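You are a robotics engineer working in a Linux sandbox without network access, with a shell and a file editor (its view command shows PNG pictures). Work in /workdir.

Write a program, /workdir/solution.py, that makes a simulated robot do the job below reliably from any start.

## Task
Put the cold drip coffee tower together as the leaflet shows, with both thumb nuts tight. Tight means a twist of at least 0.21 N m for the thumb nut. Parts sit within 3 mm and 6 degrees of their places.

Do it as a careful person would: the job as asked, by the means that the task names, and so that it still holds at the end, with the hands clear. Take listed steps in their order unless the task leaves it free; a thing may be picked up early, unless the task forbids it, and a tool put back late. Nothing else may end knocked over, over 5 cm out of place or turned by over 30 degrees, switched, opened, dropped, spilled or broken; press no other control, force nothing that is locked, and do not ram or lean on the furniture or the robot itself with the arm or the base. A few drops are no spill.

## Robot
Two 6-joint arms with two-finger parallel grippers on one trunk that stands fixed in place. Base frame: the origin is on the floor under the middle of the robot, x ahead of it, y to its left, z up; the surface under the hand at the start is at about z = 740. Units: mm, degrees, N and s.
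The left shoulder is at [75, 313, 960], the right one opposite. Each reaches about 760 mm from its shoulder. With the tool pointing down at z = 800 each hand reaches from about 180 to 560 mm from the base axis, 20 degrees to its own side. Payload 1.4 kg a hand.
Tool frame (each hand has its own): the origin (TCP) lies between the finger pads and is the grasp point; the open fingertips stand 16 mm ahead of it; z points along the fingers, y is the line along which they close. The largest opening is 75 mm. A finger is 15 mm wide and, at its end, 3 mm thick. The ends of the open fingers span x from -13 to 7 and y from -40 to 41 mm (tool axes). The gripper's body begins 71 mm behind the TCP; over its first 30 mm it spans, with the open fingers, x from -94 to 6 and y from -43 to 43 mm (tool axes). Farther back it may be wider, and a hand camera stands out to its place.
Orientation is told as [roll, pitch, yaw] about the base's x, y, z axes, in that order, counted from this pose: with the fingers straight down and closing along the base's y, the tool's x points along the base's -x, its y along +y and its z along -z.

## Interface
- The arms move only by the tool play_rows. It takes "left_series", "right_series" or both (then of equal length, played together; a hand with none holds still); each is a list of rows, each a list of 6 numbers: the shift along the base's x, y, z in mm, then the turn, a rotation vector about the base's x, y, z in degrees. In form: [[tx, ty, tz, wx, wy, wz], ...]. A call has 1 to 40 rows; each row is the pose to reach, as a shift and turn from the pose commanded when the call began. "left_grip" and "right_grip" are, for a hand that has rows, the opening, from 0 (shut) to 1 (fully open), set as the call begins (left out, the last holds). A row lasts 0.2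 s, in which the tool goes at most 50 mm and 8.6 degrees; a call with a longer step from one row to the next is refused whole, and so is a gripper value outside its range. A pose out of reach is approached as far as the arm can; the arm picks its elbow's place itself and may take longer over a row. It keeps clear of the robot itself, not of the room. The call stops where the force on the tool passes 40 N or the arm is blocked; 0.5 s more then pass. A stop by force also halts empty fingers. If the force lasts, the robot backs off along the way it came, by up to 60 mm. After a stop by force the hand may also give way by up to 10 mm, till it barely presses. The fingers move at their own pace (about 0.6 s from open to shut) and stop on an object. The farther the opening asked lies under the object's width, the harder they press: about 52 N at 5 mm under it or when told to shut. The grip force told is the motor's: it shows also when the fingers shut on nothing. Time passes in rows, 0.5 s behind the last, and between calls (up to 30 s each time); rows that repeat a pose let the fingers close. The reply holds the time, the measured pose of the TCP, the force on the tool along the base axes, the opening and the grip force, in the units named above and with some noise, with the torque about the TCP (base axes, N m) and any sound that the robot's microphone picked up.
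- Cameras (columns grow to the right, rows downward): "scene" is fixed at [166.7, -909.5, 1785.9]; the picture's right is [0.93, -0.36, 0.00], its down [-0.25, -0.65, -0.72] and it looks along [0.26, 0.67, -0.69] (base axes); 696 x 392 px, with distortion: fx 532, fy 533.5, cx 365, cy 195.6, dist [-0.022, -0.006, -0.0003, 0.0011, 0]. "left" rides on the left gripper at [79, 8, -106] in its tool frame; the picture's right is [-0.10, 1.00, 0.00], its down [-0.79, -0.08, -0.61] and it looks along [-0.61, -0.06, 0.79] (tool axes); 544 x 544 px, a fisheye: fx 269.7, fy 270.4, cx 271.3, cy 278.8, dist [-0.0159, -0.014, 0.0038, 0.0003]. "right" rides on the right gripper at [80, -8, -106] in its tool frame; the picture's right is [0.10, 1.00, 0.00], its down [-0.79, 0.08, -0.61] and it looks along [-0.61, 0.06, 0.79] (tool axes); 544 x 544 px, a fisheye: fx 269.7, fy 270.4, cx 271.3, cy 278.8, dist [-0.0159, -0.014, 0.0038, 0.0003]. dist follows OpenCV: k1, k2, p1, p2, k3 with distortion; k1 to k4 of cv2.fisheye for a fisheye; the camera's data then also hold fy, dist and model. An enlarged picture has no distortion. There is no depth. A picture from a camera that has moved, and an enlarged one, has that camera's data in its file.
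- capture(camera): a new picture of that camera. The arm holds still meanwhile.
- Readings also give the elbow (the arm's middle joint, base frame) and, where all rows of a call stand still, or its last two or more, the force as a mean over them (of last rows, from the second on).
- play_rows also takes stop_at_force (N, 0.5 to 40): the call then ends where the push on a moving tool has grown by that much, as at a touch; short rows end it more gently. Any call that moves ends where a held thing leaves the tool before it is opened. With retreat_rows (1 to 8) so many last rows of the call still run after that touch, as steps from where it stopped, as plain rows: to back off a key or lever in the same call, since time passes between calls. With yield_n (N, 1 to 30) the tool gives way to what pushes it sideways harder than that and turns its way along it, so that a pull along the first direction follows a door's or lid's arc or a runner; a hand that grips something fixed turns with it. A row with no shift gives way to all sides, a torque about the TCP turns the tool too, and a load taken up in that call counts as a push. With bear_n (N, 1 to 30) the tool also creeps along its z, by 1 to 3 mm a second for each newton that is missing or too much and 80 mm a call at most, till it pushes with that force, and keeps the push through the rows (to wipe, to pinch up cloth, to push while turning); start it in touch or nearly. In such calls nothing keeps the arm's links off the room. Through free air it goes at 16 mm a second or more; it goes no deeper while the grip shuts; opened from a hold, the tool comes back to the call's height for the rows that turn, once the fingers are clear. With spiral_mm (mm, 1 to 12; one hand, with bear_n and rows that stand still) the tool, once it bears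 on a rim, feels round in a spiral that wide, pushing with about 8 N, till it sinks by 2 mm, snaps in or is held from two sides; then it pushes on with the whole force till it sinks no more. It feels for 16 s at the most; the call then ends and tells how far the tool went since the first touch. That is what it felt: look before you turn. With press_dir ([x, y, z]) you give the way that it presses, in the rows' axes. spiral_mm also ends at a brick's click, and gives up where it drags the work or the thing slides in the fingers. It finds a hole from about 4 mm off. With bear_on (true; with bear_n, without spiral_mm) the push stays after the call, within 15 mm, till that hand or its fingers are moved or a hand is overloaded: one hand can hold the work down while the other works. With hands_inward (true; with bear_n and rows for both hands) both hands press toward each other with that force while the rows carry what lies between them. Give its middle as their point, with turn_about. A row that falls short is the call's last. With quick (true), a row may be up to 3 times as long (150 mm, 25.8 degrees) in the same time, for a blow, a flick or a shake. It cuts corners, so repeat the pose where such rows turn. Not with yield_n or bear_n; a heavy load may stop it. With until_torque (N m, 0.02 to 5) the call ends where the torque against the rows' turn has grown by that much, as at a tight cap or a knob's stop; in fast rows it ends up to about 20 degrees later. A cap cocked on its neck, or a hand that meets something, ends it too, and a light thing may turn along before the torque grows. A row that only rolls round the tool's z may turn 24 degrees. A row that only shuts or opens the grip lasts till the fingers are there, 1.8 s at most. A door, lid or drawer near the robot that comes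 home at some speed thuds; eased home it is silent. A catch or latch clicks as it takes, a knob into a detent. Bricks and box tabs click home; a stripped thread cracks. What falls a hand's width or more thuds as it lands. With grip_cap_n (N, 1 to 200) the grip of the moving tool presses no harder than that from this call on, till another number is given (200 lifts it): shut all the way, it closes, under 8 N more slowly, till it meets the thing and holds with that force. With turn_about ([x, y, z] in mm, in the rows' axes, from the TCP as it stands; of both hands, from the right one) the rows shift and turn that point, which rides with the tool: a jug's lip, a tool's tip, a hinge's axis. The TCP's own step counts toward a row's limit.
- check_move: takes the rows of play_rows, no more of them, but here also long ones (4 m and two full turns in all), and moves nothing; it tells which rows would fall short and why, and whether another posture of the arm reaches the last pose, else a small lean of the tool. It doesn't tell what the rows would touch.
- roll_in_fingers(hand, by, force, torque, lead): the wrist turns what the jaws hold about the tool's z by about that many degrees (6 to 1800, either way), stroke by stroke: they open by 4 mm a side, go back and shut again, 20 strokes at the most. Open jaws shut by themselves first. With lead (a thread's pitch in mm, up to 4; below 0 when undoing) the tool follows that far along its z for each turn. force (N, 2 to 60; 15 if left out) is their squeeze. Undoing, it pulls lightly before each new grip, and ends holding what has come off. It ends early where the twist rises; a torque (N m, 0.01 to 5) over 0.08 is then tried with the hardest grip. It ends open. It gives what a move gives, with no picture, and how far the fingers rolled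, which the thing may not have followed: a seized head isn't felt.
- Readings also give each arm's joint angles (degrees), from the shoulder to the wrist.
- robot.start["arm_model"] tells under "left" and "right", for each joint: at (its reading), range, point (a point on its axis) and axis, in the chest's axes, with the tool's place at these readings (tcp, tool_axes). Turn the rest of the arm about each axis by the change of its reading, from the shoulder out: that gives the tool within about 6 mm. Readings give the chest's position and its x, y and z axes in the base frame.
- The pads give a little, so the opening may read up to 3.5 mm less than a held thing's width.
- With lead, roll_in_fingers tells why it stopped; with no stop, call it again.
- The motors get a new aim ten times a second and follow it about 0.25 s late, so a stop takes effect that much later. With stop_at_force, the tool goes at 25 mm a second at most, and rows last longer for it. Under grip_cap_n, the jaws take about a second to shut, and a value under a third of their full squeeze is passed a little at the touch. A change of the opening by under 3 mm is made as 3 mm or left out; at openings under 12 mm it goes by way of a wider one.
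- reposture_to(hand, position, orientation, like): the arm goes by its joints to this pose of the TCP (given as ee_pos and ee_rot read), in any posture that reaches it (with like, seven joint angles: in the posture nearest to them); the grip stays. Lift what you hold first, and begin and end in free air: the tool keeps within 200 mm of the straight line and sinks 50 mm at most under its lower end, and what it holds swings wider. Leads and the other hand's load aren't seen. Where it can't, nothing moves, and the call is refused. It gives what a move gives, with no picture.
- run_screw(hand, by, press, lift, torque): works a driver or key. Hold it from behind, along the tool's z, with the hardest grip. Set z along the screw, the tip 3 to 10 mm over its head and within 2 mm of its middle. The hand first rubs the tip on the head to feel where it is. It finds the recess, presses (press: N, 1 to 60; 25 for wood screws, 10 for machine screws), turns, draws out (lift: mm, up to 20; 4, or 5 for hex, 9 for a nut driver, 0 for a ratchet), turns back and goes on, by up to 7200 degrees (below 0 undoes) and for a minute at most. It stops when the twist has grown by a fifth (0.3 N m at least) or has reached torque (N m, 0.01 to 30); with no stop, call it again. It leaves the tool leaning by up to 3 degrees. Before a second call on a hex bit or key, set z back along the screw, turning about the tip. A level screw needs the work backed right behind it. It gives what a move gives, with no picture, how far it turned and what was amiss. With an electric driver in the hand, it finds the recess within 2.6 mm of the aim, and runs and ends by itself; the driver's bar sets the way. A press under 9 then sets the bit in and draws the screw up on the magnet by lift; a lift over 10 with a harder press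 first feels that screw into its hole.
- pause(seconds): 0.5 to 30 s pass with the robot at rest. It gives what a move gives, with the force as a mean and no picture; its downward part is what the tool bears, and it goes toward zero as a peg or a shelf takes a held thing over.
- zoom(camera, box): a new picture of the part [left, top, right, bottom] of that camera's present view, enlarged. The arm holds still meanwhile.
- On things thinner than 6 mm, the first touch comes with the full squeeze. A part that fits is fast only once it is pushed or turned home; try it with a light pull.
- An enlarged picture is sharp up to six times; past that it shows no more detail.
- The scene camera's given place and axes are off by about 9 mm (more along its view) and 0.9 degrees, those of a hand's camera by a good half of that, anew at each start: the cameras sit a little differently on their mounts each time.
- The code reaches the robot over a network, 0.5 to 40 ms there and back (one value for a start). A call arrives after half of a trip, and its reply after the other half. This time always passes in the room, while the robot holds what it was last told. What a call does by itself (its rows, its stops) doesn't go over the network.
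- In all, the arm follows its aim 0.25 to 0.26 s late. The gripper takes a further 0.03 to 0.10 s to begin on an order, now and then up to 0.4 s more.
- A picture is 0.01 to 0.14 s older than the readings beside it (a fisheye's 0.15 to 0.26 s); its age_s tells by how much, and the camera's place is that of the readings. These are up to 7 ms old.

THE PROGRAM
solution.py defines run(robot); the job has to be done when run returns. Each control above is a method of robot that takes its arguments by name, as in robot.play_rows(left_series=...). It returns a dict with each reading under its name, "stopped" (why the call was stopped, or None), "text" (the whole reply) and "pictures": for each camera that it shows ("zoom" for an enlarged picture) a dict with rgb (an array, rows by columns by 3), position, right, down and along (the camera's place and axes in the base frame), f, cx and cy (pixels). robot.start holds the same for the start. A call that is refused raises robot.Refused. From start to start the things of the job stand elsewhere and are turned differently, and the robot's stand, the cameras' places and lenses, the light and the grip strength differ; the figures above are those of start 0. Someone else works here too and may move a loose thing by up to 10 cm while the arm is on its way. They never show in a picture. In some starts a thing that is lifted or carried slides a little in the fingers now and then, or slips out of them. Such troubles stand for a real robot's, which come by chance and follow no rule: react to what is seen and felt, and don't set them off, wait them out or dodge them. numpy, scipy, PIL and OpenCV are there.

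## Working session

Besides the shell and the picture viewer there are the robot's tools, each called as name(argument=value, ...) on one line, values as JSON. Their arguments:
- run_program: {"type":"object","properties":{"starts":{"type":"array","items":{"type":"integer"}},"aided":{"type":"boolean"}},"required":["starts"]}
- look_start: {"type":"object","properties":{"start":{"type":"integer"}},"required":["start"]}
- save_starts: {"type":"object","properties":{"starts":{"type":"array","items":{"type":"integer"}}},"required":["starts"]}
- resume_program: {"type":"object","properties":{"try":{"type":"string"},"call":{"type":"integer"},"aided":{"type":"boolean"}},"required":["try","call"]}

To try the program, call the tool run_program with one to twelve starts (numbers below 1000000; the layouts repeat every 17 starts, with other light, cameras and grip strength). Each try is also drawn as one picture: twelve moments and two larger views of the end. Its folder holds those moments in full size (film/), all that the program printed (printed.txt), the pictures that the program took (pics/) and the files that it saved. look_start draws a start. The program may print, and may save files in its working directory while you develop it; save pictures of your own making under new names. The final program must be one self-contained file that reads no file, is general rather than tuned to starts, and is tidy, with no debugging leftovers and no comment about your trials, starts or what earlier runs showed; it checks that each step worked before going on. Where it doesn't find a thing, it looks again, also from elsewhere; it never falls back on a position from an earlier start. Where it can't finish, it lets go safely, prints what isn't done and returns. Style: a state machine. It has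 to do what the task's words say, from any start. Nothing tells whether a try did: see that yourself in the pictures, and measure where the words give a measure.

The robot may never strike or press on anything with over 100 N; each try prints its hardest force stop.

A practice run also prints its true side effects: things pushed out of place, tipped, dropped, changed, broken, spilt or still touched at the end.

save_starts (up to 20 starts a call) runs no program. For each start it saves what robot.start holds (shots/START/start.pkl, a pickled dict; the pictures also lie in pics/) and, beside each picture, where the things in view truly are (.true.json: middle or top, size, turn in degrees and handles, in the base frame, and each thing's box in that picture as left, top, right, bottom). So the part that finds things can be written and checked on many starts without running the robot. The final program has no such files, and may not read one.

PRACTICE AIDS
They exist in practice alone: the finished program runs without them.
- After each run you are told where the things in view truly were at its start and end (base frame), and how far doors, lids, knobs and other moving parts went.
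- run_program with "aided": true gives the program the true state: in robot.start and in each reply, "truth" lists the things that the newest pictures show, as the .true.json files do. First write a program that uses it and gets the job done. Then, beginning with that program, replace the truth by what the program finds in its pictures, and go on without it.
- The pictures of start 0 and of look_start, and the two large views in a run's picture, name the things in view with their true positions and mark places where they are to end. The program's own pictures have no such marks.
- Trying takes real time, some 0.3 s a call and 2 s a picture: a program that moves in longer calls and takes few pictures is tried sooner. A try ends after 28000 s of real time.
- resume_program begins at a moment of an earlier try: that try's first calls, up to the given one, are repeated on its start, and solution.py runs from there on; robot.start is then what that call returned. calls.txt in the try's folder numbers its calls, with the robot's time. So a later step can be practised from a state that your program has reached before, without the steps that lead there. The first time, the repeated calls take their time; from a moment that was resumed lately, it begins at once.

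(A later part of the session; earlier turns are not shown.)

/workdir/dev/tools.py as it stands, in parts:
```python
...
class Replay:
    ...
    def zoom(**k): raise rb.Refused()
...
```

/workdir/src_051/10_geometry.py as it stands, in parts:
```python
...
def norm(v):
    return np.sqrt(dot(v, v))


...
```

resume_program(try="053_start1005", call=915)

```text
start 1005: the program ran to its end; ended at 802 s after 11 calls; force stops 0; side effects: drip shelf1 is still touched; picture: runs/054_start1005/film.png
truly, at the start (base frame, mm): dripper base middle [476.0, -4.0, 853.0], turned 2.0 degrees; pillar sleeve middle [447.0, 330.0, 791.0], turned -86.0 degrees; pillar sleeve middle [468.0, -272.0, 791.0], turned -91.0 degrees; dripper shelf middle [664.0, 305.0, 754.0], turned -66.0 degrees; pillar sleeve middle [453.0, 260.0, 791.0], turned -86.0 degrees; pillar sleeve middle [470.0, -202.0, 791.0], turned -91.0 degrees; dripper shelf middle [537.0, 166.0, 754.0], turned 88.0 degrees; small carafe middle [531.0, -115.0, 781.0], turned -10.0 degrees; filter cup middle [746.0, -234.0, 766.0], turned -76.0 degrees; coffee sieve middle [429.0, -327.0, 769.0], turned -176.0 degrees; dripper tank middle [697.0, -131.0, 789.0], turned 62.0 degrees; knobbed lid middle [572.0, -225.0, 763.0], turned -99.0 degrees; thumb nut middle [516.0, 401.0, 748.0], turned 78.0 degrees; thumb nut middle [445.0, -152.0, 756.0], turned 7.0 degrees; dripper frame board middle [552.0, 267.0, 753.0], turned -86.0 degrees; tea towel middle [152.0, -800.0, 880.0], its own corners [[-63.0, -642.0, 880.0], [-66.0, -942.0, 881.0], [357.0, -951.0, 880.0], [359.0, -651.0, 880.0]], 100% lying open
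truly, at the end (base frame, mm): dripper base middle [313.0, 1.0, 855.0], turned -79.0 degrees; pillar sleeve middle [324.0, -70.0, 905.0], turned -125.0 degrees; pillar sleeve middle [301.0, 72.0, 807.0], turned -41.0 degrees; dripper shelf middle [308.0, 0.0, 963.0], turned -79.0 degrees; pillar sleeve middle [297.0, 72.0, 905.0], turned -115.0 degrees; pillar sleeve middle [328.0, -69.0, 807.0], turned -12.0 degrees; dripper shelf middle [313.0, 2.0, 856.0], turned 101.0 degrees; small carafe middle [315.0, 1.0, 797.0], turned -14.0 degrees; filter cup middle [311.0, 1.0, 868.0], turned -14.0 degrees; coffee sieve middle [310.0, 2.0, 890.0], turned -94.0 degrees; dripper tank middle [697.0, -131.0, 789.0], turned 62.0 degrees; knobbed lid middle [396.0, -437.0, 756.0], turned -124.0 degrees; thumb nut middle [516.0, 401.0, 748.0], turned 78.0 degrees; thumb nut middle [445.0, -151.0, 756.0], turned 7.0 degrees; dripper cup board middle [570.0, -205.0, 753.0], turned -92.0 degrees; dripper frame board middle [552.0, 267.0, 753.0], turned -86.0 degrees
start 798.0 [304.9, -14.0, 976.7] [-3.0, -35.1, -27.6] F [-0.1, -1.3, 2.5] M [-0.04, 0.06, 0.07] op 28.8 gf 0.2 None
release 799.8 [300.9, -19.8, 980.5] [-5.0, -35.6, -28.0] F [-1.5, 1.0, 1.7] M [-0.18, 0.06, -0.15] op 13.8 gf 0.1 None
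again 800.7 [300.9, -19.8, 980.5] [-5.0, -35.6, -28.0] F [-1.8, 0.5, 1.2] M [-0.22, 0.01, -0.15] op 13.8 gf 0.2 None
up 802.4 [302.5, -14.9, 986.7] [-2.3, -33.2, -29.0] F [0.5, 1.1, -6.4] M [-0.14, -0.02, -0.12] op 13.8 gf 0.1 None
```

```bash
cd /workdir && ls runs/054_start1005/pics | grep png | tr '\n' ' '; python3 - <<'E'
import cv2,glob,numpy as np
fs=sorted(glob.glob('runs/054_start1005/pics/*zoom.png'))[-4:]
ims=[cv2.resize((255*(cv2.imread(f)[::-1,::-1]/255.)**.6).astype(np.uint8),(420,420)) for f in (fs[0],fs[1],fs[3])]
cv2.imwrite('dev/m.png',np.hstack(ims))
E
```

```text
964_left.png 965_zoom.png 966_right.png 968_zoom.png 969_right.png 971_zoom.png 973_zoom.png 974_right.png 
```

View /workdir/dev/m.png

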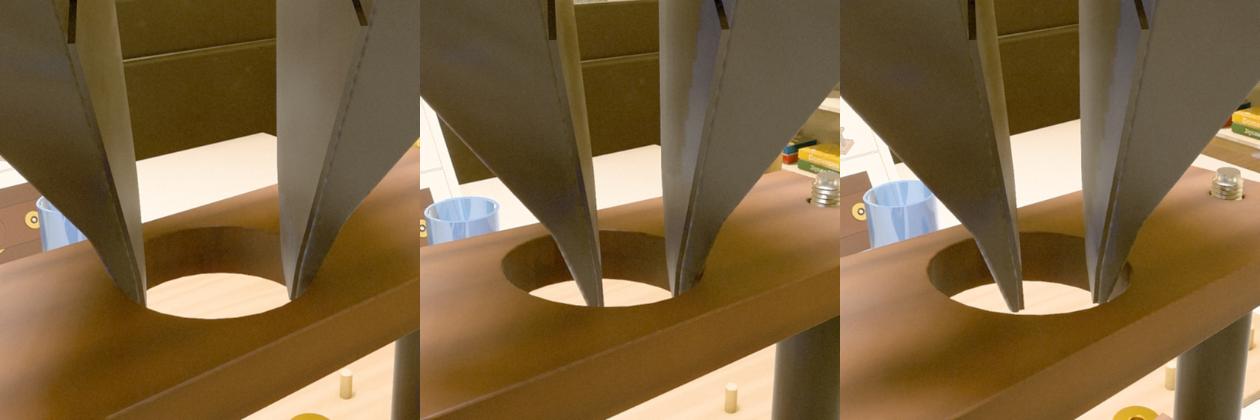

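```bash
cd /workdir && cat > solution.py <<'E'
import numpy as np
def show(tag,r):
    print(tag,r['t'],r['left_ee_pos'],r['left_ee_rot'],'F',r['left_force'],'op',r['left_opening'],r.get('stopped'))
def run(robot):
    show('start',robot.start); Z=[[0]*6]
    show('cap',robot.play_rows(left_series=Z*5,grip_cap_n=2))
    for o in (25,21,17,13):
        show('close',robot.play_rows(left_series=Z*2,left_grip=o/75,grip_cap_n=4))
    for k,ax in enumerate([2,2,0,1,2,0,1]):
        rows=np.zeros((12,6)); rows[:,3+ax]=5*np.sin(np.arange(1,13)*np.pi/6)
        show(f'rock{ax}',robot.play_rows(left_series=rows.round(3).tolist()))
    show('up',robot.play_rows(left_series=[[0,0,5*i,0,0,0] for i in range(1,7)]))
E
```

```text
(no output)
```

resume_program(try="053_start1005", call=915)

```text
start 1005: the program ran to its end; ended at 825 s after 13 calls; force stops 1, the hardest at 40 N; side effects: none; picture: runs/055_start1005/film.png
truly, at the start (base frame, mm): dripper base middle [476.0, -4.0, 853.0], turned 2.0 degrees; pillar sleeve middle [447.0, 330.0, 791.0], turned -86.0 degrees; pillar sleeve middle [468.0, -272.0, 791.0], turned -91.0 degrees; dripper shelf middle [664.0, 305.0, 754.0], turned -66.0 degrees; pillar sleeve middle [453.0, 260.0, 791.0], turned -86.0 degrees; pillar sleeve middle [470.0, -202.0, 791.0], turned -91.0 degrees; dripper shelf middle [537.0, 166.0, 754.0], turned 88.0 degrees; small carafe middle [531.0, -115.0, 781.0], turned -10.0 degrees; filter cup middle [746.0, -234.0, 766.0], turned -76.0 degrees; coffee sieve middle [429.0, -327.0, 769.0], turned -176.0 degrees; dripper tank middle [697.0, -131.0, 789.0], turned 62.0 degrees; knobbed lid middle [572.0, -225.0, 763.0], turned -99.0 degrees; thumb nut middle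 [516.0, 401.0, 748.0], turned 78.0 degrees; thumb nut middle [445.0, -152.0, 756.0], turned 7.0 degrees; dripper frame board middle [552.0, 267.0, 753.0], turned -86.0 degrees; tea towel middle [152.0, -800.0, 880.0], its own corners [[-63.0, -642.0, 880.0], [-66.0, -942.0, 881.0], [357.0, -951.0, 880.0], [359.0, -651.0, 880.0]], 100% lying open
truly, at the end (base frame, mm): dripper base middle [319.0, 3.0, 853.0], turned -76.0 degrees; pillar sleeve middle [336.0, -67.0, 903.0], turned -121.0 degrees; pillar sleeve middle [302.0, 73.0, 805.0], turned -38.0 degrees; dripper shelf middle [320.0, 3.0, 952.0], turned -76.0 degrees; pillar sleeve middle [303.0, 73.0, 903.0], turned -108.0 degrees; pillar sleeve middle [336.0, -67.0, 805.0], turned -9.0 degrees; dripper shelf middle [320.0, 2.0, 854.0], turned 104.0 degrees; small carafe middle [320.0, 4.0, 795.0], turned -13.0 degrees; filter cup middle [321.0, 3.0, 866.0], turned -21.0 degrees; coffee sieve middle [321.0, 2.0, 888.0], turned -113.0 degrees; dripper tank middle [697.0, -131.0, 789.0], turned 62.0 degrees; knobbed lid middle [396.0, -437.0, 756.0], turned -124.0 degrees; thumb nut middle [516.0, 401.0, 748.0], turned 78.0 degrees; thumb nut middle [445.0, -151.0, 756.0], turned 7.0 degrees; dripper cup board middle [570.0, -205.0, 753.0], turned -92.0 degrees; dripper frame board middle [552.0, 267.0, 753.0], turned -86.0 degrees
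start 798.0 [304.9, -14.0, 976.7] [-3.0, -35.1, -27.6] F [-0.1, -1.3, 2.5] op 28.8 None
cap 799.5 [304.9, -14.0, 976.7] [-3.0, -35.1, -27.6] F [-0.2, -0.5, 1.2] op 28.8 None
close 800.3 [302.9, -18.2, 981.0] [-4.1, -35.9, -27.9] F [-0.5, 0.7, 1.5] op 22.8 stopped in row 1 (left hand): the force on the tool passed its limit at 40 N (the readings are from after the stop); the commanded pose is now the measured one
close 801.2 [302.8, -19.0, 982.0] [-4.1, -35.9, -28.2] F [-0.3, 0.7, 0.4] op 19.6 None
close 802.1 [302.3, -20.1, 982.4] [-4.5, -35.9, -28.3] F [-1.1, 1.5, 1.3] op 16.6 None
close 803.0 [301.6, -21.6, 982.8] [-5.0, -36.2, -28.1] F [-0.2, 0.1, 1.8] op 12.7 None
rock2 806.0 [300.6, -22.5, 983.3] [-5.6, -36.0, -28.3] F [-2.0, 5.0, -2.2] op 12.7 None
rock2 808.9 [301.2, -22.1, 983.6] [-5.2, -36.0, -28.5] F [-1.9, 2.5, -1.4] op 12.7 None
rock0 811.8 [301.1, -22.1, 983.5] [-5.6, -36.1, -27.9] F [-1.4, 2.8, -1.1] op 12.7 None
rock1 814.7 [301.5, -21.7, 983.1] [-4.6, -36.4, -28.3] F [-2.6, 3.1, -0.2] op 12.7 None
rock2 817.6 [301.7, -21.6, 983.4] [-5.6, -36.1, -28.1] F [0.0, -1.6, 2.1] op 12.7 None
rock0 820.5 [300.8, -22.5, 983.4] [-5.5, -36.2, -27.8] F [-1.4, 1.9, -0.5] op 12.7 None
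rock1 823.5 [301.3, -22.0, 983.1] [-4.6, -36.5, -28.4] F [-2.1, 1.7, -0.2] op 12.7 None
up 825.2 [305.1, -15.5, 1006.0] [-2.7, -35.5, -28.6] F [0.1, -0.5, -0.6] op 12.7 None
```

```bash
cd /workdir && cat > solution.py <<'E'
import numpy as np
def show(tag,r):
    print(tag,r['left_ee_pos'],'F',r['left_force'],'op',r['left_opening'],bool(r.get('stopped'))); return r
def run(robot):
    show('start',robot.start); Z=[[0]*6]
    if show('release',robot.play_rows(left_series=Z*2,left_grip=13/75))['stopped']: show('again',robot.play_rows(left_series=Z*2,left_grip=13/75))
    for k,ax in enumerate([0,1,2]*2):
        rows=np.zeros((12,6)); rows[:,3+ax]=5*np.sin(np.arange(1,13)*np.pi/6)
        show(f'rock{ax}',robot.play_rows(left_series=rows.round(3).tolist()))
    show('up',robot.play_rows(left_series=[[0,0,5*i,0,0,0] for i in range(1,7)]))
E
```

```text
(no output)
```

resume_program(try="053_start1005", call=915)

```text
start 1005: the program ran to its end; ended at 819 s after 9 calls; force stops 1, the hardest at 40 N; side effects: none; picture: runs/056_start1005/film.png
truly, at the start (base frame, mm): dripper base middle [476.0, -4.0, 853.0], turned 2.0 degrees; pillar sleeve middle [447.0, 330.0, 791.0], turned -86.0 degrees; pillar sleeve middle [468.0, -272.0, 791.0], turned -91.0 degrees; dripper shelf middle [664.0, 305.0, 754.0], turned -66.0 degrees; pillar sleeve middle [453.0, 260.0, 791.0], turned -86.0 degrees; pillar sleeve middle [470.0, -202.0, 791.0], turned -91.0 degrees; dripper shelf middle [537.0, 166.0, 754.0], turned 88.0 degrees; small carafe middle [531.0, -115.0, 781.0], turned -10.0 degrees; filter cup middle [746.0, -234.0, 766.0], turned -76.0 degrees; coffee sieve middle [429.0, -327.0, 769.0], turned -176.0 degrees; dripper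 tank middle [697.0, -131.0, 789.0], turned 62.0 degrees; knobbed lid middle [572.0, -225.0, 763.0], turned -99.0 degrees; thumb nut middle [516.0, 401.0, 748.0], turned 78.0 degrees; thumb nut middle [445.0, -152.0, 756.0], turned 7.0 degrees; dripper frame board middle [552.0, 267.0, 753.0], turned -86.0 degrees; tea towel middle [152.0, -800.0, 880.0], its own corners [[-63.0, -642.0, 880.0], [-66.0, -942.0, 881.0], [357.0, -951.0, 880.0], [359.0, -651.0, 880.0]], 100% lying open
truly, at the end (base frame, mm): dripper base middle [319.0, 2.0, 853.0], turned -76.0 degrees; pillar sleeve middle [336.0, -67.0, 903.0], turned -119.0 degrees; pillar sleeve middle [302.0, 73.0, 805.0], turned -38.0 degrees; dripper shelf middle [318.0, 3.0, 952.0], turned -76.0 degrees; pillar sleeve middle [301.0, 73.0, 903.0], turned -109.0 degrees; pillar sleeve middle [336.0, -67.0, 805.0], turned -10.0 degrees; dripper shelf middle [319.0, 3.0, 854.0], turned 104.0 degrees; small carafe middle [319.0, 3.0, 795.0], turned -12.0 degrees; filter cup middle [320.0, 3.0, 866.0], turned -11.0 degrees; coffee sieve middle [320.0, 3.0, 888.0], turned -91.0 degrees; dripper tank middle [697.0, -131.0, 789.0], turned 62.0 degrees; knobbed lid middle [396.0, -437.0, 756.0], turned -124.0 degrees; thumb nut middle [516.0, 401.0, 748.0], turned 78.0 degrees; thumb nut middle [445.0, -151.0, 756.0], turned 7.0 degrees; dripper cup board middle [570.0, -205.0, 753.0], turned -92.0 degrees; dripper frame board middle [552.0, 267.0, 753.0], turned -86.0 degrees
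start [304.9, -14.0, 976.7] F [-0.1, -1.3, 2.5] op 28.8 False
release [303.2, -18.9, 981.2] F [2.5, -3.2, 2.2] op 19.6 True
again [302.2, -21.4, 983.1] F [0.3, -1.5, 1.7] op 13.6 False
rock0 [301.7, -21.8, 983.3] F [-1.1, 2.4, 0.1] op 13.6 False
rock1 [302.2, -21.3, 983.2] F [-1.0, 0.6, 1.5] op 13.6 False
rock2 [302.2, -21.5, 983.6] F [0.1, 0.1, 0.7] op 13.6 False
rock0 [301.2, -22.1, 983.4] F [-1.5, 2.7, -0.7] op 13.8 False
rock1 [301.9, -21.2, 982.7] F [-2.1, 1.9, -0.4] op 13.6 False
rock2 [301.8, -21.5, 983.1] F [-1.1, 1.3, 0.8] op 13.6 False
up [305.4, -15.3, 1005.7] F [0.3, 0.7, -2.0] op 13.6 False
```

```bash
cd /workdir && ls && python3 dev/final.py && md5sum solution.py final_053.py && grep -n "def let_go" -A70 src/70_hands.py
```

```text
data
dev
final_053.py
pics
runs
shots
solution.py
src
src_044
src_046
src_051
start0
undefined set()
never used set() set() set() set()
3043 lines; 0 over 110
70b3df1ab452e058c6386e0c59ea71c5  solution.py
70b3df1ab452e058c6386e0c59ea71c5  final_053.py
218:    def let_go(self, arm):
219-        grip = arm.held.grip
220-        clear = arm.tool @ shift(grip.retreat + 3 * unit(grip.retreat))
221-        self.forget_held(arm)
222-        before = arm.tool  # dev
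223-        try:
224-            arm.grip(grip.opening)
225-        except Setback:  # a stop halts the fingers, too
226-            arm.grip(grip.opening)
227-        log('released', arm.opening, difference(arm.tool, before))
228-        # The fingers obey late, so the cap on their force must stay until they have let go.
229-        arm.slide(clear, 0.4, lag=pushing(0), grip_cap_n=200)
230-        log('let go', arm.lag)
231-        if grip.opening < grip.width and norm(arm.lag[:3]) > CAUGHT_LAG:
232-            self.rock_free(arm)
233-
234-    @staticmethod
235-    def rock_free(arm):
236-        """Frees a fingertip that has bitten into the wall of a hole."""
237-        arm.grip(1)
238-        for axis in [EX, EY, UP] * 5:
239-            turns = np.outer(5 * np.sin(np.arange(1, 13) * np.pi / 6), axis)
240-            arm.play(nudged(arm.aim, np.hstack([0 * turns, turns]), UP * FINGER_TIP))
241-            log('rocked', arm.lag, arm.force)
242-            if norm(arm.lag[:3]) < CAUGHT_LAG - 3:
243-                break
244-
245-    def set_down(self, arm, place):
246-        """Puts the held thing on the table."""
247-        thing = arm.held
248-        tool = place @ inverse(thing.in_hand)
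249-        self.go(arm, raised(tool, 40), then=[tool])
250-        self.eyes.measure_held([View(arm)], False)
251-        carry = arm.lag
252-        self.hold_at(arm, raised(place, 10))
253-        arm.slide(self.tool_for(arm, raised(place, -8)), 0.15, lag=carry)
254-        log('set down', (arm.tool @ thing.in_hand - place)[:3, 3], arm.lag - carry)
255-        arm.slide(arm.tool, 0.2, lag=pushing(2))
256-        self.let_go(arm)
257-
258-    def line_up(self, arm, watchers, support, offset, height):
259-        """Holds the thing so high over its place, which is given in the support's axes.
260-
261-        Gives the place as the arm has to aim at it.
262-        """
263-        eyes, thing = self.eyes, arm.held
264-        for round_ in range(5):
265-            views = eyes.views_of_tower(watchers)
266-            if not eyes.measure_held(views, round_ > 0):
267-                raise Setback(f"the {thing.shape.name} cannot be made out in the fingers")
268-            seen = support.pose
269-            if support is not eyes.base:
270-                fit = eyes.measure(views, support, 0.7, 0.3)
271-                log('support', fit.quality, fit.in_sight, difference(fit.pose, support.pose, UP * support.shape.height))
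272-                seen = fit.pose if fit.quality > PLAIN_FIT else seen
273-            place = arm.tool @ inverse(views[0].tool) @ seen @ shift(offset)
274-            tool = self.tool_for(arm, raised(place, height))
275-            miss = difference(tool, arm.tool, thing.in_hand[:3, 3])
276-            log('line up', miss)
277-            if norm(miss[:2]) < 0.8 and norm(miss[3:]) < 1.2 and abs(miss[2]) < 3.5:
278-                break
279-            if joint_room(arm.solve(np.array([tool, raised(tool, -height)]))).min() < 0:
280-                raise Setback(f"the {thing.shape.name} has turned too far in the fingers")
281-            if norm(miss[:2]) > 6 and miss[2] > -6:
282-                self.hold_at(arm, raised(place, height + 8))
283-            self.hold_at(arm, raised(place, height))
284-        return place
285-
286-    def hold_at(self, arm, place):
287-        """Brings the underside of the held thing to the place, unless it meets something."""
288-        free = arm.lag
```

```bash
cd /workdir && grep -n "CAUGHT_LAG\|FINGER_TIP" src/*.py | head -20; grep -n "class Grip" -A40 src/*.py | head -140; ls dev | head -100; cat runs/056*/printed.txt | tail -30
```

```text
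src/20_shapes.py:206:FINGER_TIP = 16.0
src/50_room.py:101:        tips = apply(tool, grid([-5, 6], spaced(-half, half, 12), [FINGER_TIP]))
src/55_grips.py:20:                UP * (z[between].min() - FINGER_TIP - 6), cost)
src/55_grips.py:26:    corners = np.array([[6, 0, FINGER_TIP], [-5, 0, FINGER_TIP]]) @ axes.T
src/55_grips.py:37:    corners = grid([-5, 6], np.array([-1, 1]) * (HOOK_OPENING / 2 + 3), [FINGER_TIP]) @ axes.T
src/70_hands.py:16:CAUGHT_LAG = 11.0
src/70_hands.py:231:        if grip.opening < grip.width and norm(arm.lag[:3]) > CAUGHT_LAG:
src/70_hands.py:240:            arm.play(nudged(arm.aim, np.hstack([0 * turns, turns]), UP * FINGER_TIP))
src/70_hands.py:242:            if norm(arm.lag[:3]) < CAUGHT_LAG - 3:
a6.py
am.py
at.sh
basefits.pkl
cl.py
col.py
colours.pkl
ds.py
ed.py
final.py
fingers.py
fp.py
kin0.py
lay2.py
layouts.py
lib.py
log.sh
m.png
m2.png
m22.png
m27.png
mem.py
mk.sh
mont.py
mv.py
obs.pkl
obs6.pkl
obs7.pkl
pic.py
pl.py
reg.py
reg2.py
res.sh
rl.py
scenes0.png
scenes12.png
scenes6.png
se.py
see.py
sg.sh
so.py
state.py
sum.sh
sv.py
t.py
t1.py
t2.py
t3.py
t4.py
t5.py
tax.py
tb.py
td.py
tf.py
tk.py
tools.py
tp.py
ts.py
ts.sh
tse.py
tsv.py
tune.py
tune2.py
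v0.py
why.py
wrap.py
x1.py
x10.py
x2.py
x3.py
x4.py
x5.py
x6.py
x7.py
x8.py
x9.py
start [304.9, -14.0, 976.7] F [-0.1, -1.3, 2.5] op 28.8 False
release [303.2, -18.9, 981.2] F [2.5, -3.2, 2.2] op 19.6 True
again [302.2, -21.4, 983.1] F [0.3, -1.5, 1.7] op 13.6 False
rock0 [301.7, -21.8, 983.3] F [-1.1, 2.4, 0.1] op 13.6 False
rock1 [302.2, -21.3, 983.2] F [-1.0, 0.6, 1.5] op 13.6 False
rock2 [302.2, -21.5, 983.6] F [0.1, 0.1, 0.7] op 13.6 False
rock0 [301.2, -22.1, 983.4] F [-1.5, 2.7, -0.7] op 13.8 False
rock1 [301.9, -21.2, 982.7] F [-2.1, 1.9, -0.4] op 13.6 False
rock2 [301.8, -21.5, 983.1] F [-1.1, 1.3, 0.8] op 13.6 False
up [305.4, -15.3, 1005.7] F [0.3, 0.7, -2.0] op 13.6 False
```

```bash
cd /workdir && grep -h "released" runs/05[012]_*/printed.txt | head -5; python3 - <<'E'
import glob,re
import numpy as np
rows=[]
for f in sorted(glob.glob('/workdir/runs/04[6-9]_*/printed.txt')+glob.glob('/workdir/runs/05[012]_*/printed.txt')):
    for l in open(f):
        if 'released' in l:
            nums=re.findall(r'-?\d+\.?\d*(?:e-?\d+)?',l.split('released')[1])
            try:
                v=[float(x) for x in nums]
                rows.append((f.split('/')[-2],v[0],np.linalg.norm(v[1:4]),np.linalg.norm(v[4:7])))
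            except Exception as e: pass
print(len(rows))
rows.sort(key=lambda r:-r[2])
for r in rows[:25]: print(r)
E
```

```text
0
```

```bash
cd /workdir && ls runs | tail -30; ls runs/052_*/ | head -20; cat dev/sum.sh; cat src/55_grips.py; cat dev/x10.py
```

```text
049_start66
049_start70
049_start85
050_start102
050_start127
050_start87
050_start88
050_start89
050_start99
051_start90
051_start91
051_start92
051_start94
051_start95
051_start96
052_start100
052_start101
052_start116
052_start86
052_start97
052_start98
053_start1001
053_start1002
053_start1003
053_start1004
053_start1005
053_start1006
054_start1005
055_start1005
056_start1005
runs/052_start100/:
calls.pkl
calls.txt
film
film.png
log.txt
pics
printed.txt
solution.py
state_1020.pkl
state_1035.pkl
state_1045.pkl
state_1131.pkl
state_114.pkl
state_1142.pkl
state_1151.pkl
state_1215.pkl
state_1242.pkl
state_1268.pkl
state_1293.pkl
#!/bin/bash
# sum.sh NNN: setbacks of all tries of a run
for d in /workdir/runs/$1_*; do echo "== $(basename $d) $(grep -c 'SLIDE_BASE' $d/log.txt) pulls"; grep "SETBACK\|stopped\|touching\|REFUSED\|-- DRAG\|True$" $d/log.txt | grep -v "stroke\|torque grew" | sed "s/SETBACK Setback(//; s/  */ /g; s/\[ /[/g; s/ \]/]/g" | cut -c1-130; done
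# ----------------------------------------------------------------------------------------------
# Grips, and choosing one that suits both the place where a thing is and where it is to go.
# ----------------------------------------------------------------------------------------------

Grip = namedtuple("Grip", "name pose width opening retreat cost")
Goal = namedtuple("Goal", "pose lift arms grips cost then", defaults=(40.0, None, None, 0.0, None))
Move = namedtuple("Move", "cost arm grip take put goal")
HOOK_OPENING = 34.0


def grip_at(shape, point, course, pitch, width, cost, ahead=10.0, spare=22.0):
    """A grip with the shape's point between the pads, so far ahead of the tool's origin.

    Its retreat is the shift, in the tool's axes, that takes the open fingers clear of the thing.
    """
    tool = pose(facing(course, pitch), point) @ shift(0, 0, -ahead)
    x, y, z = apply(inverse(tool), shape.skin).T
    between = (x > -25) & (x < 10) & (np.abs(y) < width / 2 + 1)
    return Grip((pitch, ahead, width), tool, width, min(width + spare, FULL_OPENING),
                UP * (z[between].min() - FINGER_TIP - 6), cost)


def grip_in_hole(course, pitch):
    """The fingertips spread in the middle hole of a shelf. The more they lean, the less deep they get."""
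    axes = facing(course, pitch)
    corners = np.array([[6, 0, FINGER_TIP], [-5, 0, FINGER_TIP]]) @ axes.T
    forward = hinge(course, 2)[:, 0]
    tool = pose(axes, -corners[0] + UP * 2.5
                + forward * np.interp(pitch, [0, 20, 36, 46], [-9, -4.8, -2.5, 0]))
    cost = ((pitch - 17) / 12) ** 2 + max(pitch - 30, 0) * 0.7
    return Grip((course, pitch), tool, 26.5, 13.0, axes.T @ UP * 22, cost)


def hook(course, pitch, roll):
    """The hand lies on its side, and its lower finger dips into the middle hole of a shelf."""
    axes = facing(course, pitch) @ hinge(roll, 2)
    corners = grid([-5, 6], np.array([-1, 1]) * (HOOK_OPENING / 2 + 3), [FINGER_TIP]) @ axes.T
    tool = pose(axes, -corners[corners[:, 2].argmin()] + UP * 3.5 - 4 * hinge(course, 2)[:, 0])
    return Grip((pitch, roll), tool, HOOK_OPENING, HOOK_OPENING, axes.T @ UP * 20, pitch / 5)


def grips_across(shape, height, width, pitches, best, ahead=10.0, cost=0.0):
    """Grips across a round thing, without those in which it would touch the hand's body."""
    grips = [grip_at(shape, UP * height, 0, pitch, width, cost + min(abs(pitch - best) / 30, 2), ahead)
             for pitch in pitches]
    return [grip for grip in grips if apply(inverse(grip.pose), shape.skin)[:, 2].min() > -41
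            or shape is SLEEVE]


GRIPS = {
    SLEEVE: (grips_across(SLEEVE, 68, 20, range(0, 81, 8), 56, 3)
             + grips_across(SLEEVE, 68, 20, np.r_[-120:-50:15, 40:121:10], 56, 11, 1.5)),
    CARAFE: (grips_across(CARAFE, 46, 56, range(-30, 61, 10), 30, 5)
             + grips_across(CARAFE, 32, 56, np.r_[-120:-40:15, 60:226:15], 30, 4)),
    CUP: (grips_across(CUP, 42, 52, range(-30, 111, 10), 35, 5)
          + grips_across(CUP, 38, 52, np.r_[-120:-40:15, 120:226:15], 35, 5)
          + grips_across(CUP, 7, 37, range(100, 131, 5), 35, 9, 2.0)),
    TANK: (grips_across(TANK, 56, 56, range(-30, 101, 10), 45, 5)
           + grips_across(TANK, 40, 56, np.r_[-120:-40:15, 105:226:15], 45, 6)
           + grips_across(TANK, 7, 37, range(120, 146, 5), 45, 9, 6.0)),
    SIEVE: (grips_across(SIEVE, 42, 14, range(-30, 61, 10), 30, 9)
            + grips_across(SIEVE, 40, 14, np.r_[-135:-40:15, 45:136:15], 30, 13, 1.0)),
    LID: (grips_across(LID, 24, 18, range(-20, 71, 10), 45)
          + grips_across(LID, 9.5, 57.5, range(-165, 181, 15), 30, 11, 2.0)),
    NUT: (grips_across(NUT, 11, 27.5, [10, 25, 40, -35, -20, -5, 46, 55], 25)
          + grips_across(NUT, 9, 27.5, range(75, 316, 15), 15, 12)),
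    SHELF: [grip_in_hole(*row) for row in grid(range(0, 180, 15), [12, 22, 26, 30, 34, 40, 46])],
}

# The tilts at which a thing may be set down on its way, what that costs, and how it then rests.
RESTS = {
    SLEEVE: [(90, 1, 90), (0, 6, 0)],
    CARAFE: [(0, 0, 0), (15, 3, 0), (90, 3, 90), (105, 5, 90)],
    CUP: [(0, 0, 0), (70, 2, 70), (102, 5, 70)],
    TANK: [(0, 0, 0), (90, 3, 90)],
    SIEVE: [(0, 0, 0), (30, 3, 0), (109, 3, 109)],
    LID: [(0, 0, 0), (35, 3, 0), (70, 5, 0), (145, 3, 145)],
    NUT: [(0, 0, 0), (15, 2, 0), (90, 3, 90), (105, 5, 90)],
    SHELF: [(0, 0, 0)],
}


@lru_cache(maxsize=None)
def turns_of(shape):
    """The turns that leave a shape as it is."""
    turns = spin(np.arange(0, 360, 10 if shape.round else 180))
    if shape is SLEEVE:
        return np.vstack([turns, turns @ nudged(np.eye(4), [0, 0, 0, 180, 0, 0], shape.middle)])
    return turns


def looking(tool, grip):
    """The pose from which the hand has a last look before it takes this grip."""
    return raised(drawn_back(tool @ shift(grip.retreat), 10), 15)


def on_table(shape, spot, axes):
    """The pose of a shape, turned to these axes, that touches the table with its middle over the spot."""
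    return pose(axes, spot - axes @ shape.middle * [1, 1, 0] - UP * (shape.skin @ axes[2]).min())


def lying(shape, spot, course, tilt):
    return on_table(shape, spot, hinge(course, 2) @ hinge(tilt, 1))


def strain(joints):
    """Grows as the joints come near the ends of their ranges."""
    room = np.minimum(joints - JOINT_LOW, JOINT_HIGH - joints)
    crooked = ((joints[..., 4] / 70) ** 2 + (joints[..., 5] / 130) ** 2
               + (np.maximum(85 - joints[..., 2], 0) / 30) ** 2)
    return np.where(room.min(-1) > 1, (6 / (room.clip(0) + 3)).sum(-1) + crooked, np.inf)


class Planner:
    SETTING_DOWN = 12.0

    def __init__(self, room):
        self.room = room

    def way_to(self, arm, thing, grip, goal, space):
        """The cheapest pose of the hand for a grip on the thing at a goal, and its cost."""
        tools = goal.pose @ turns_of(thing.shape) @ grip.pose
        lowest = apply(tools, np.vstack(hand_pieces(round(grip.opening))))[..., 2].min(1)
        tools = tools[(lowest > TABLE - 0.6) & (np.abs(tools[:, 2, 1]) < 0.75) & (tools[:, 2, 2] < 0.1)]
        tools = tools[joint_room(arm.solve(tools)) > 1] if len(tools) else tools
        if len(tools) == 0:
            return np.inf, None
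        ways = np.stack([tools, tools @ shift(grip.retreat * 0.7), looking(tools, grip)]
                        + [raised(tools, goal.lift * share) for share in (0.33, 0.66, 1)], 1)
        joints = arm.solve(ways)
        costs, best = strain(joints).max(1) + 30 * tools[:, 2, 1] ** 4, (np.inf, None)
        for i in np.argsort(costs):
            if costs[i] + 1 >= best[0]:
                break
            gap = min(3 * self.room.tip_height(tools[i], grip) + 4, 12)
            for opening, rows in ((grip.opening, joints[i, :3]), (grip.width, joints[i, 3:])):
                gap = min(gap, space(arm, opening).gaps(rows).min()) if gap > 2 else gap
            if gap > 2 and costs[i] + 12 / gap < best[0]:
                best = costs[i] + 12 / gap, tools[i]
        return best

    def holds(self, thing, goal, gone=()):
        """For each arm and grip that can have the thing at the goal, its cost and the hand's pose."""
        @lru_cache(maxsize=None)
        def space(arm, opening):
            return Space(self.room, arm, opening, [thing, *gone], alone=True)

        found = {}
        for arm in goal.arms or self.room.arms:
            across = max(0, -arm.side * goal.pose[1, 3]) / 100
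            for grip in goal.grips or GRIPS[thing.shape]:
                cost, tool = self.way_to(arm, thing, grip, goal, space)
                if tool is not None:
                    cost += grip.cost / 2 + across + 2 * thing.failed_grips.count((arm, grip.name))
                    found[arm, grip.name] = cost, tool, grip
        return found

    @staticmethod
    def best_move(takes, ends):
        """The cheapest move with one of these holds to one of the ends: goals with their holds."""
        moves = [Move(cost + holds[key][0] + goal.cost + norm((take - holds[key][1])[:3, 3]) / 400,
                      key[0], grip, take, holds[key][1], goal)
                 for key, (cost, take, grip) in takes.items() for goal, holds in ends if key in holds]
        return min(moves, key=first, default=None)

    def free_spots(self, thing, keep_free=()):
        """Points on the bare table, around the tower and clear of the points in keep_free."""
        points = grid(MAP_X, MAP_Y, [TABLE])
        free = self.room.free_table([thing], keep_free) - thing.shape.radius
        for x, y in ((340, 270), (340, -270), (450, 0), (400, 400), (400, -400)):
            away = norm(points - [x, y, TABLE]) + 1.5 * (75 - free).clip(0)
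            i = np.where((free > 22) & (points[:, 0] > 290), away, np.inf).argmin()
            if free[i] > 22:
                yield points[i]

    def rests(self, thing, keep_free=()):
        """Goals at which the thing may wait on the table."""
        shape = thing.shape
        return [Goal(lying(shape, spot, course, tilt), cost=cost + self.SETTING_DOWN,
                     then=lying(shape, spot, course, then))
                for spot in self.free_spots(thing, keep_free) for tilt, cost, then in RESTS[shape]
                for course in range(0, 360 if tilt else 1 if shape.round else 180, 30)]

    def straight(self, thing, goals):
        """The cheapest move that brings the thing to one of the goals in one grip, or None."""
        return self.best_move(self.holds(thing, Goal(thing.pose)),
                              [(goal, self.holds(thing, goal)) for goal in goals])

    def straight_or_drag(self, thing, goals):
        """As straight(), but a shelf that is hard to grip is first pulled nearer."""
        move = self.straight(thing, goals)
        if thing.shape is SHELF and (not move or move.grip.cost > 3 or len(thing.failed_grips) > 2):
            return self.drag(thing) or move
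        return move

    def by_rests(self, thing, goals):
        """The first move of the cheapest way on which the thing is set down and gripped anew."""
        ends = [(goal, self.holds(thing, goal)) for goal in goals]
        takes, rests = self.holds(thing, Goal(thing.pose)), []
        for goal in self.rests(thing) if takes else []:
            holds = self.holds(thing, goal)
            same = np.allclose(goal.pose, goal.then)
            rests.append((goal, holds, holds if same else self.holds(thing, Goal(goal.then))))
        onward = []
        for _ in range(3):
            moves = [self.best_move(leaving, ends + onward) for _, _, leaving in rests]
            onward = [(goal._replace(cost=goal.cost + move.cost), holds)
                      for (goal, holds, _), move in zip(rests, moves) if move]
        return self.best_move(takes, onward)

    def aside(self, things, keep_free):
        """The first of the things that can be moved clear of these points, and its move."""
        for thing in things:
            move = self.straight(thing, self.rests(thing, [keep_free]))
            if move:
                return thing, move
        return None

    def make_room(self, thing):
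        """Something that is in the hand's way to the thing, and the move that takes it aside."""
        near = [other for other in self.room.lying_about()
                if other is not thing and norm(other.middle - thing.middle) < 260]
        for gone in [*combinations(near, 1), *combinations(near, 2)]:
            for _, tool, grip in sorted(self.holds(thing, Goal(thing.pose), gone).values(), key=first)[:1]:
                found = self.aside(gone, apply(tool, hand_corners(grip.opening, None)))
                if found:
                    return found
        return None

    def drag(self, thing):
        """The cheapest move that pulls a shelf toward an arm, as far as the way is free, or None."""
        room, moves = self.room, []
        arm = min(room.arms, key=lambda arm: norm(arm.stand - thing.middle))
        outward = unit((thing.middle - arm.stand) * [1, 1, 0])
        passed = thing.middle - outward * np.arange(20, 100, 5)[:, None]
        others = np.vstack([apply(other.pose, other.shape.skin) for other in room.standing([thing])])
        free = ((norm((passed[:, None] - others)[..., :2]).min(1) > 40)
                & (room.floor(passed, 10) < thing.middle[2] - 1))
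        if not free[0]:
            return None
        goal = Goal(shift(passed[np.cumprod(free).sum() - 1] - thing.middle) @ thing.pose)
        space = Space(room, arm, HOOK_OPENING, [thing], alone=True)
        for pitch, roll in grid(range(34, 67, 3), [-88, 88, -75, 75]):
            grip = hook(heading(outward @ thing.pose[:3, :3]), pitch, roll)
            take, put = thing.pose @ grip.pose, goal.pose @ grip.pose
            joints = arm.solve(np.array([looking(take, grip), take @ shift(grip.retreat), take, put]))
            if joint_room(joints).min() > 1 and space.gaps(joints).min() > 4:
                cost = strain(joints).max() + grip.cost + self.SETTING_DOWN
                moves.append(Move(cost, arm, grip, take, put, goal))
        return min(moves, key=first, default=None)

    def carry_on(self, arm, goals):
        """The cheapest move that brings what the hand holds, as it holds it, to one of the goals."""
        thing = arm.held
        grip = thing.grip._replace(pose=inverse(thing.in_hand))
        goals = [goal._replace(arms=[arm], grips=[grip]) for goal in goals
                 if arm in (goal.arms or [arm])]
        return self.best_move({(arm, grip.name): (0, arm.tool, grip)},
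                              [(goal, self.holds(thing, goal)) for goal in goals])

    def put_away(self, arm):
        """A move that sets down what the hand holds: at a rest, or else just as it hangs there."""
        thing, shape = arm.held, arm.held.shape
        moves, space = [], Space(self.room, arm, thing.grip.opening, [thing], alone=True)
        for spot in self.free_spots(thing):
            for pitch in range(0, 61, 10):
                axes = facing(heading(spot - arm.stand), pitch) @ thing.in_hand[:3, :3]
                goal = Goal(on_table(shape, spot, axes), then=shift(spot))
                tool = goal.pose @ inverse(thing.in_hand)
                joints = arm.solve(np.array([tool, raised(tool, goal.lift)]))
                if joint_room(joints).min() > 1 and space.gaps(joints).min() > 2:
                    cost = strain(joints).max() + apply(goal.pose, shape.middle)[2] - TABLE
                    moves.append(Move(cost, arm, thing.grip._replace(pose=inverse(thing.in_hand)),
                                      arm.tool, tool, goal))
        return self.carry_on(arm, self.rests(thing)) or min(moves, key=first, default=None)
RESUME=None
def run(robot):
    job=load_state(RESUME,robot) if RESUME else Job(robot)
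    job.run()
_t=NutTurner.tighten
def _twice(self,arm,seat):
    ok=_t(self,arm,seat)
    if ok:
        tools=self.stroke(arm,seat); start=max(len(tools)//2-6,0); idle=[]; tw=[]; yaw=[]
        self.turn_open(arm,tools,start,lag=pushing(0))
        for _ in range(8): idle.append(self.turn_a_little(arm))
        self.grip_anew(arm,tools,start,200); t0=arm.tool
        while len(tw)<14 and not (tw and tw[-1]>0.27):
            tw.append(self.turn_a_little(arm)-np.median(idle[3:])); yaw.append(difference(arm.tool,t0)[5])
        log('VERIFY',(np.array(tw)*100).round().astype(int),np.array(yaw)); self.let_go(arm)
    return ok
NutTurner.tighten=_twice
```

```bash
cd /workdir && grep -h "released" runs/052_start100/log.txt | head -5; python3 - <<'E'
import glob,re
import numpy as np
rows=[]
for f in sorted(glob.glob('/workdir/runs/04[4-9]_*/log.txt')+glob.glob('/workdir/runs/05[012]_*/log.txt')):
    for l in open(f):
        if 'released' in l:
            nums=re.findall(r'-?\d+\.?\d*(?:e-?\d+)?',l.split('released')[1])
            try:
                v=[float(x) for x in nums]
                if v[0]<16: rows.append((f.split('/')[-2],v[0],round(np.linalg.norm(v[1:4]),1),round(np.linalg.norm(v[4:7]),1)))
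            except Exception as e: pass
print(len(rows))
rows.sort(key=lambda r:-r[2])
for r in rows[:12]: print(r)
E
```

```text
[133 85s] released 49.0 [-0.3 -0.1  0.4 -0.   0.   0. ]
[307 238s] released 74.9 [ 0.1  0.1 -1.9  0.1 -0.  -0.1]
[368 300s] released 42.2 [-0.2  0.1  0.   0.1  0.1  0. ]
[431 358s] released 42.6 [-0.2  0.1 -0.2  0.1  0.1 -0. ]
[513 431s] released 12.2 [ 0.1  0.  -5.   0.  -0.  -0.1]
64
('050_start89', 13.2, np.float64(7.7), np.float64(0.7))
('051_start90', 14.6, np.float64(7.4), np.float64(0.8))
('050_start99', 13.1, np.float64(7.2), np.float64(0.5))
('051_start91', 13.8, np.float64(7.0), np.float64(0.6))
('051_start92', 12.0, np.float64(6.9), np.float64(0.7))
('051_start92', 12.3, np.float64(6.7), np.float64(0.8))
('051_start95', 14.2, np.float64(6.7), np.float64(0.5))
('052_start86', 14.0, np.float64(6.0), np.float64(0.2))
('051_start91', 12.1, np.float64(5.8), np.float64(0.3))
('050_start127', 12.9, np.float64(5.7), np.float64(0.5))
('051_start94', 14.1, np.float64(5.7), np.float64(0.2))
('052_start100', 14.4, np.float64(5.7), np.float64(0.8))
```

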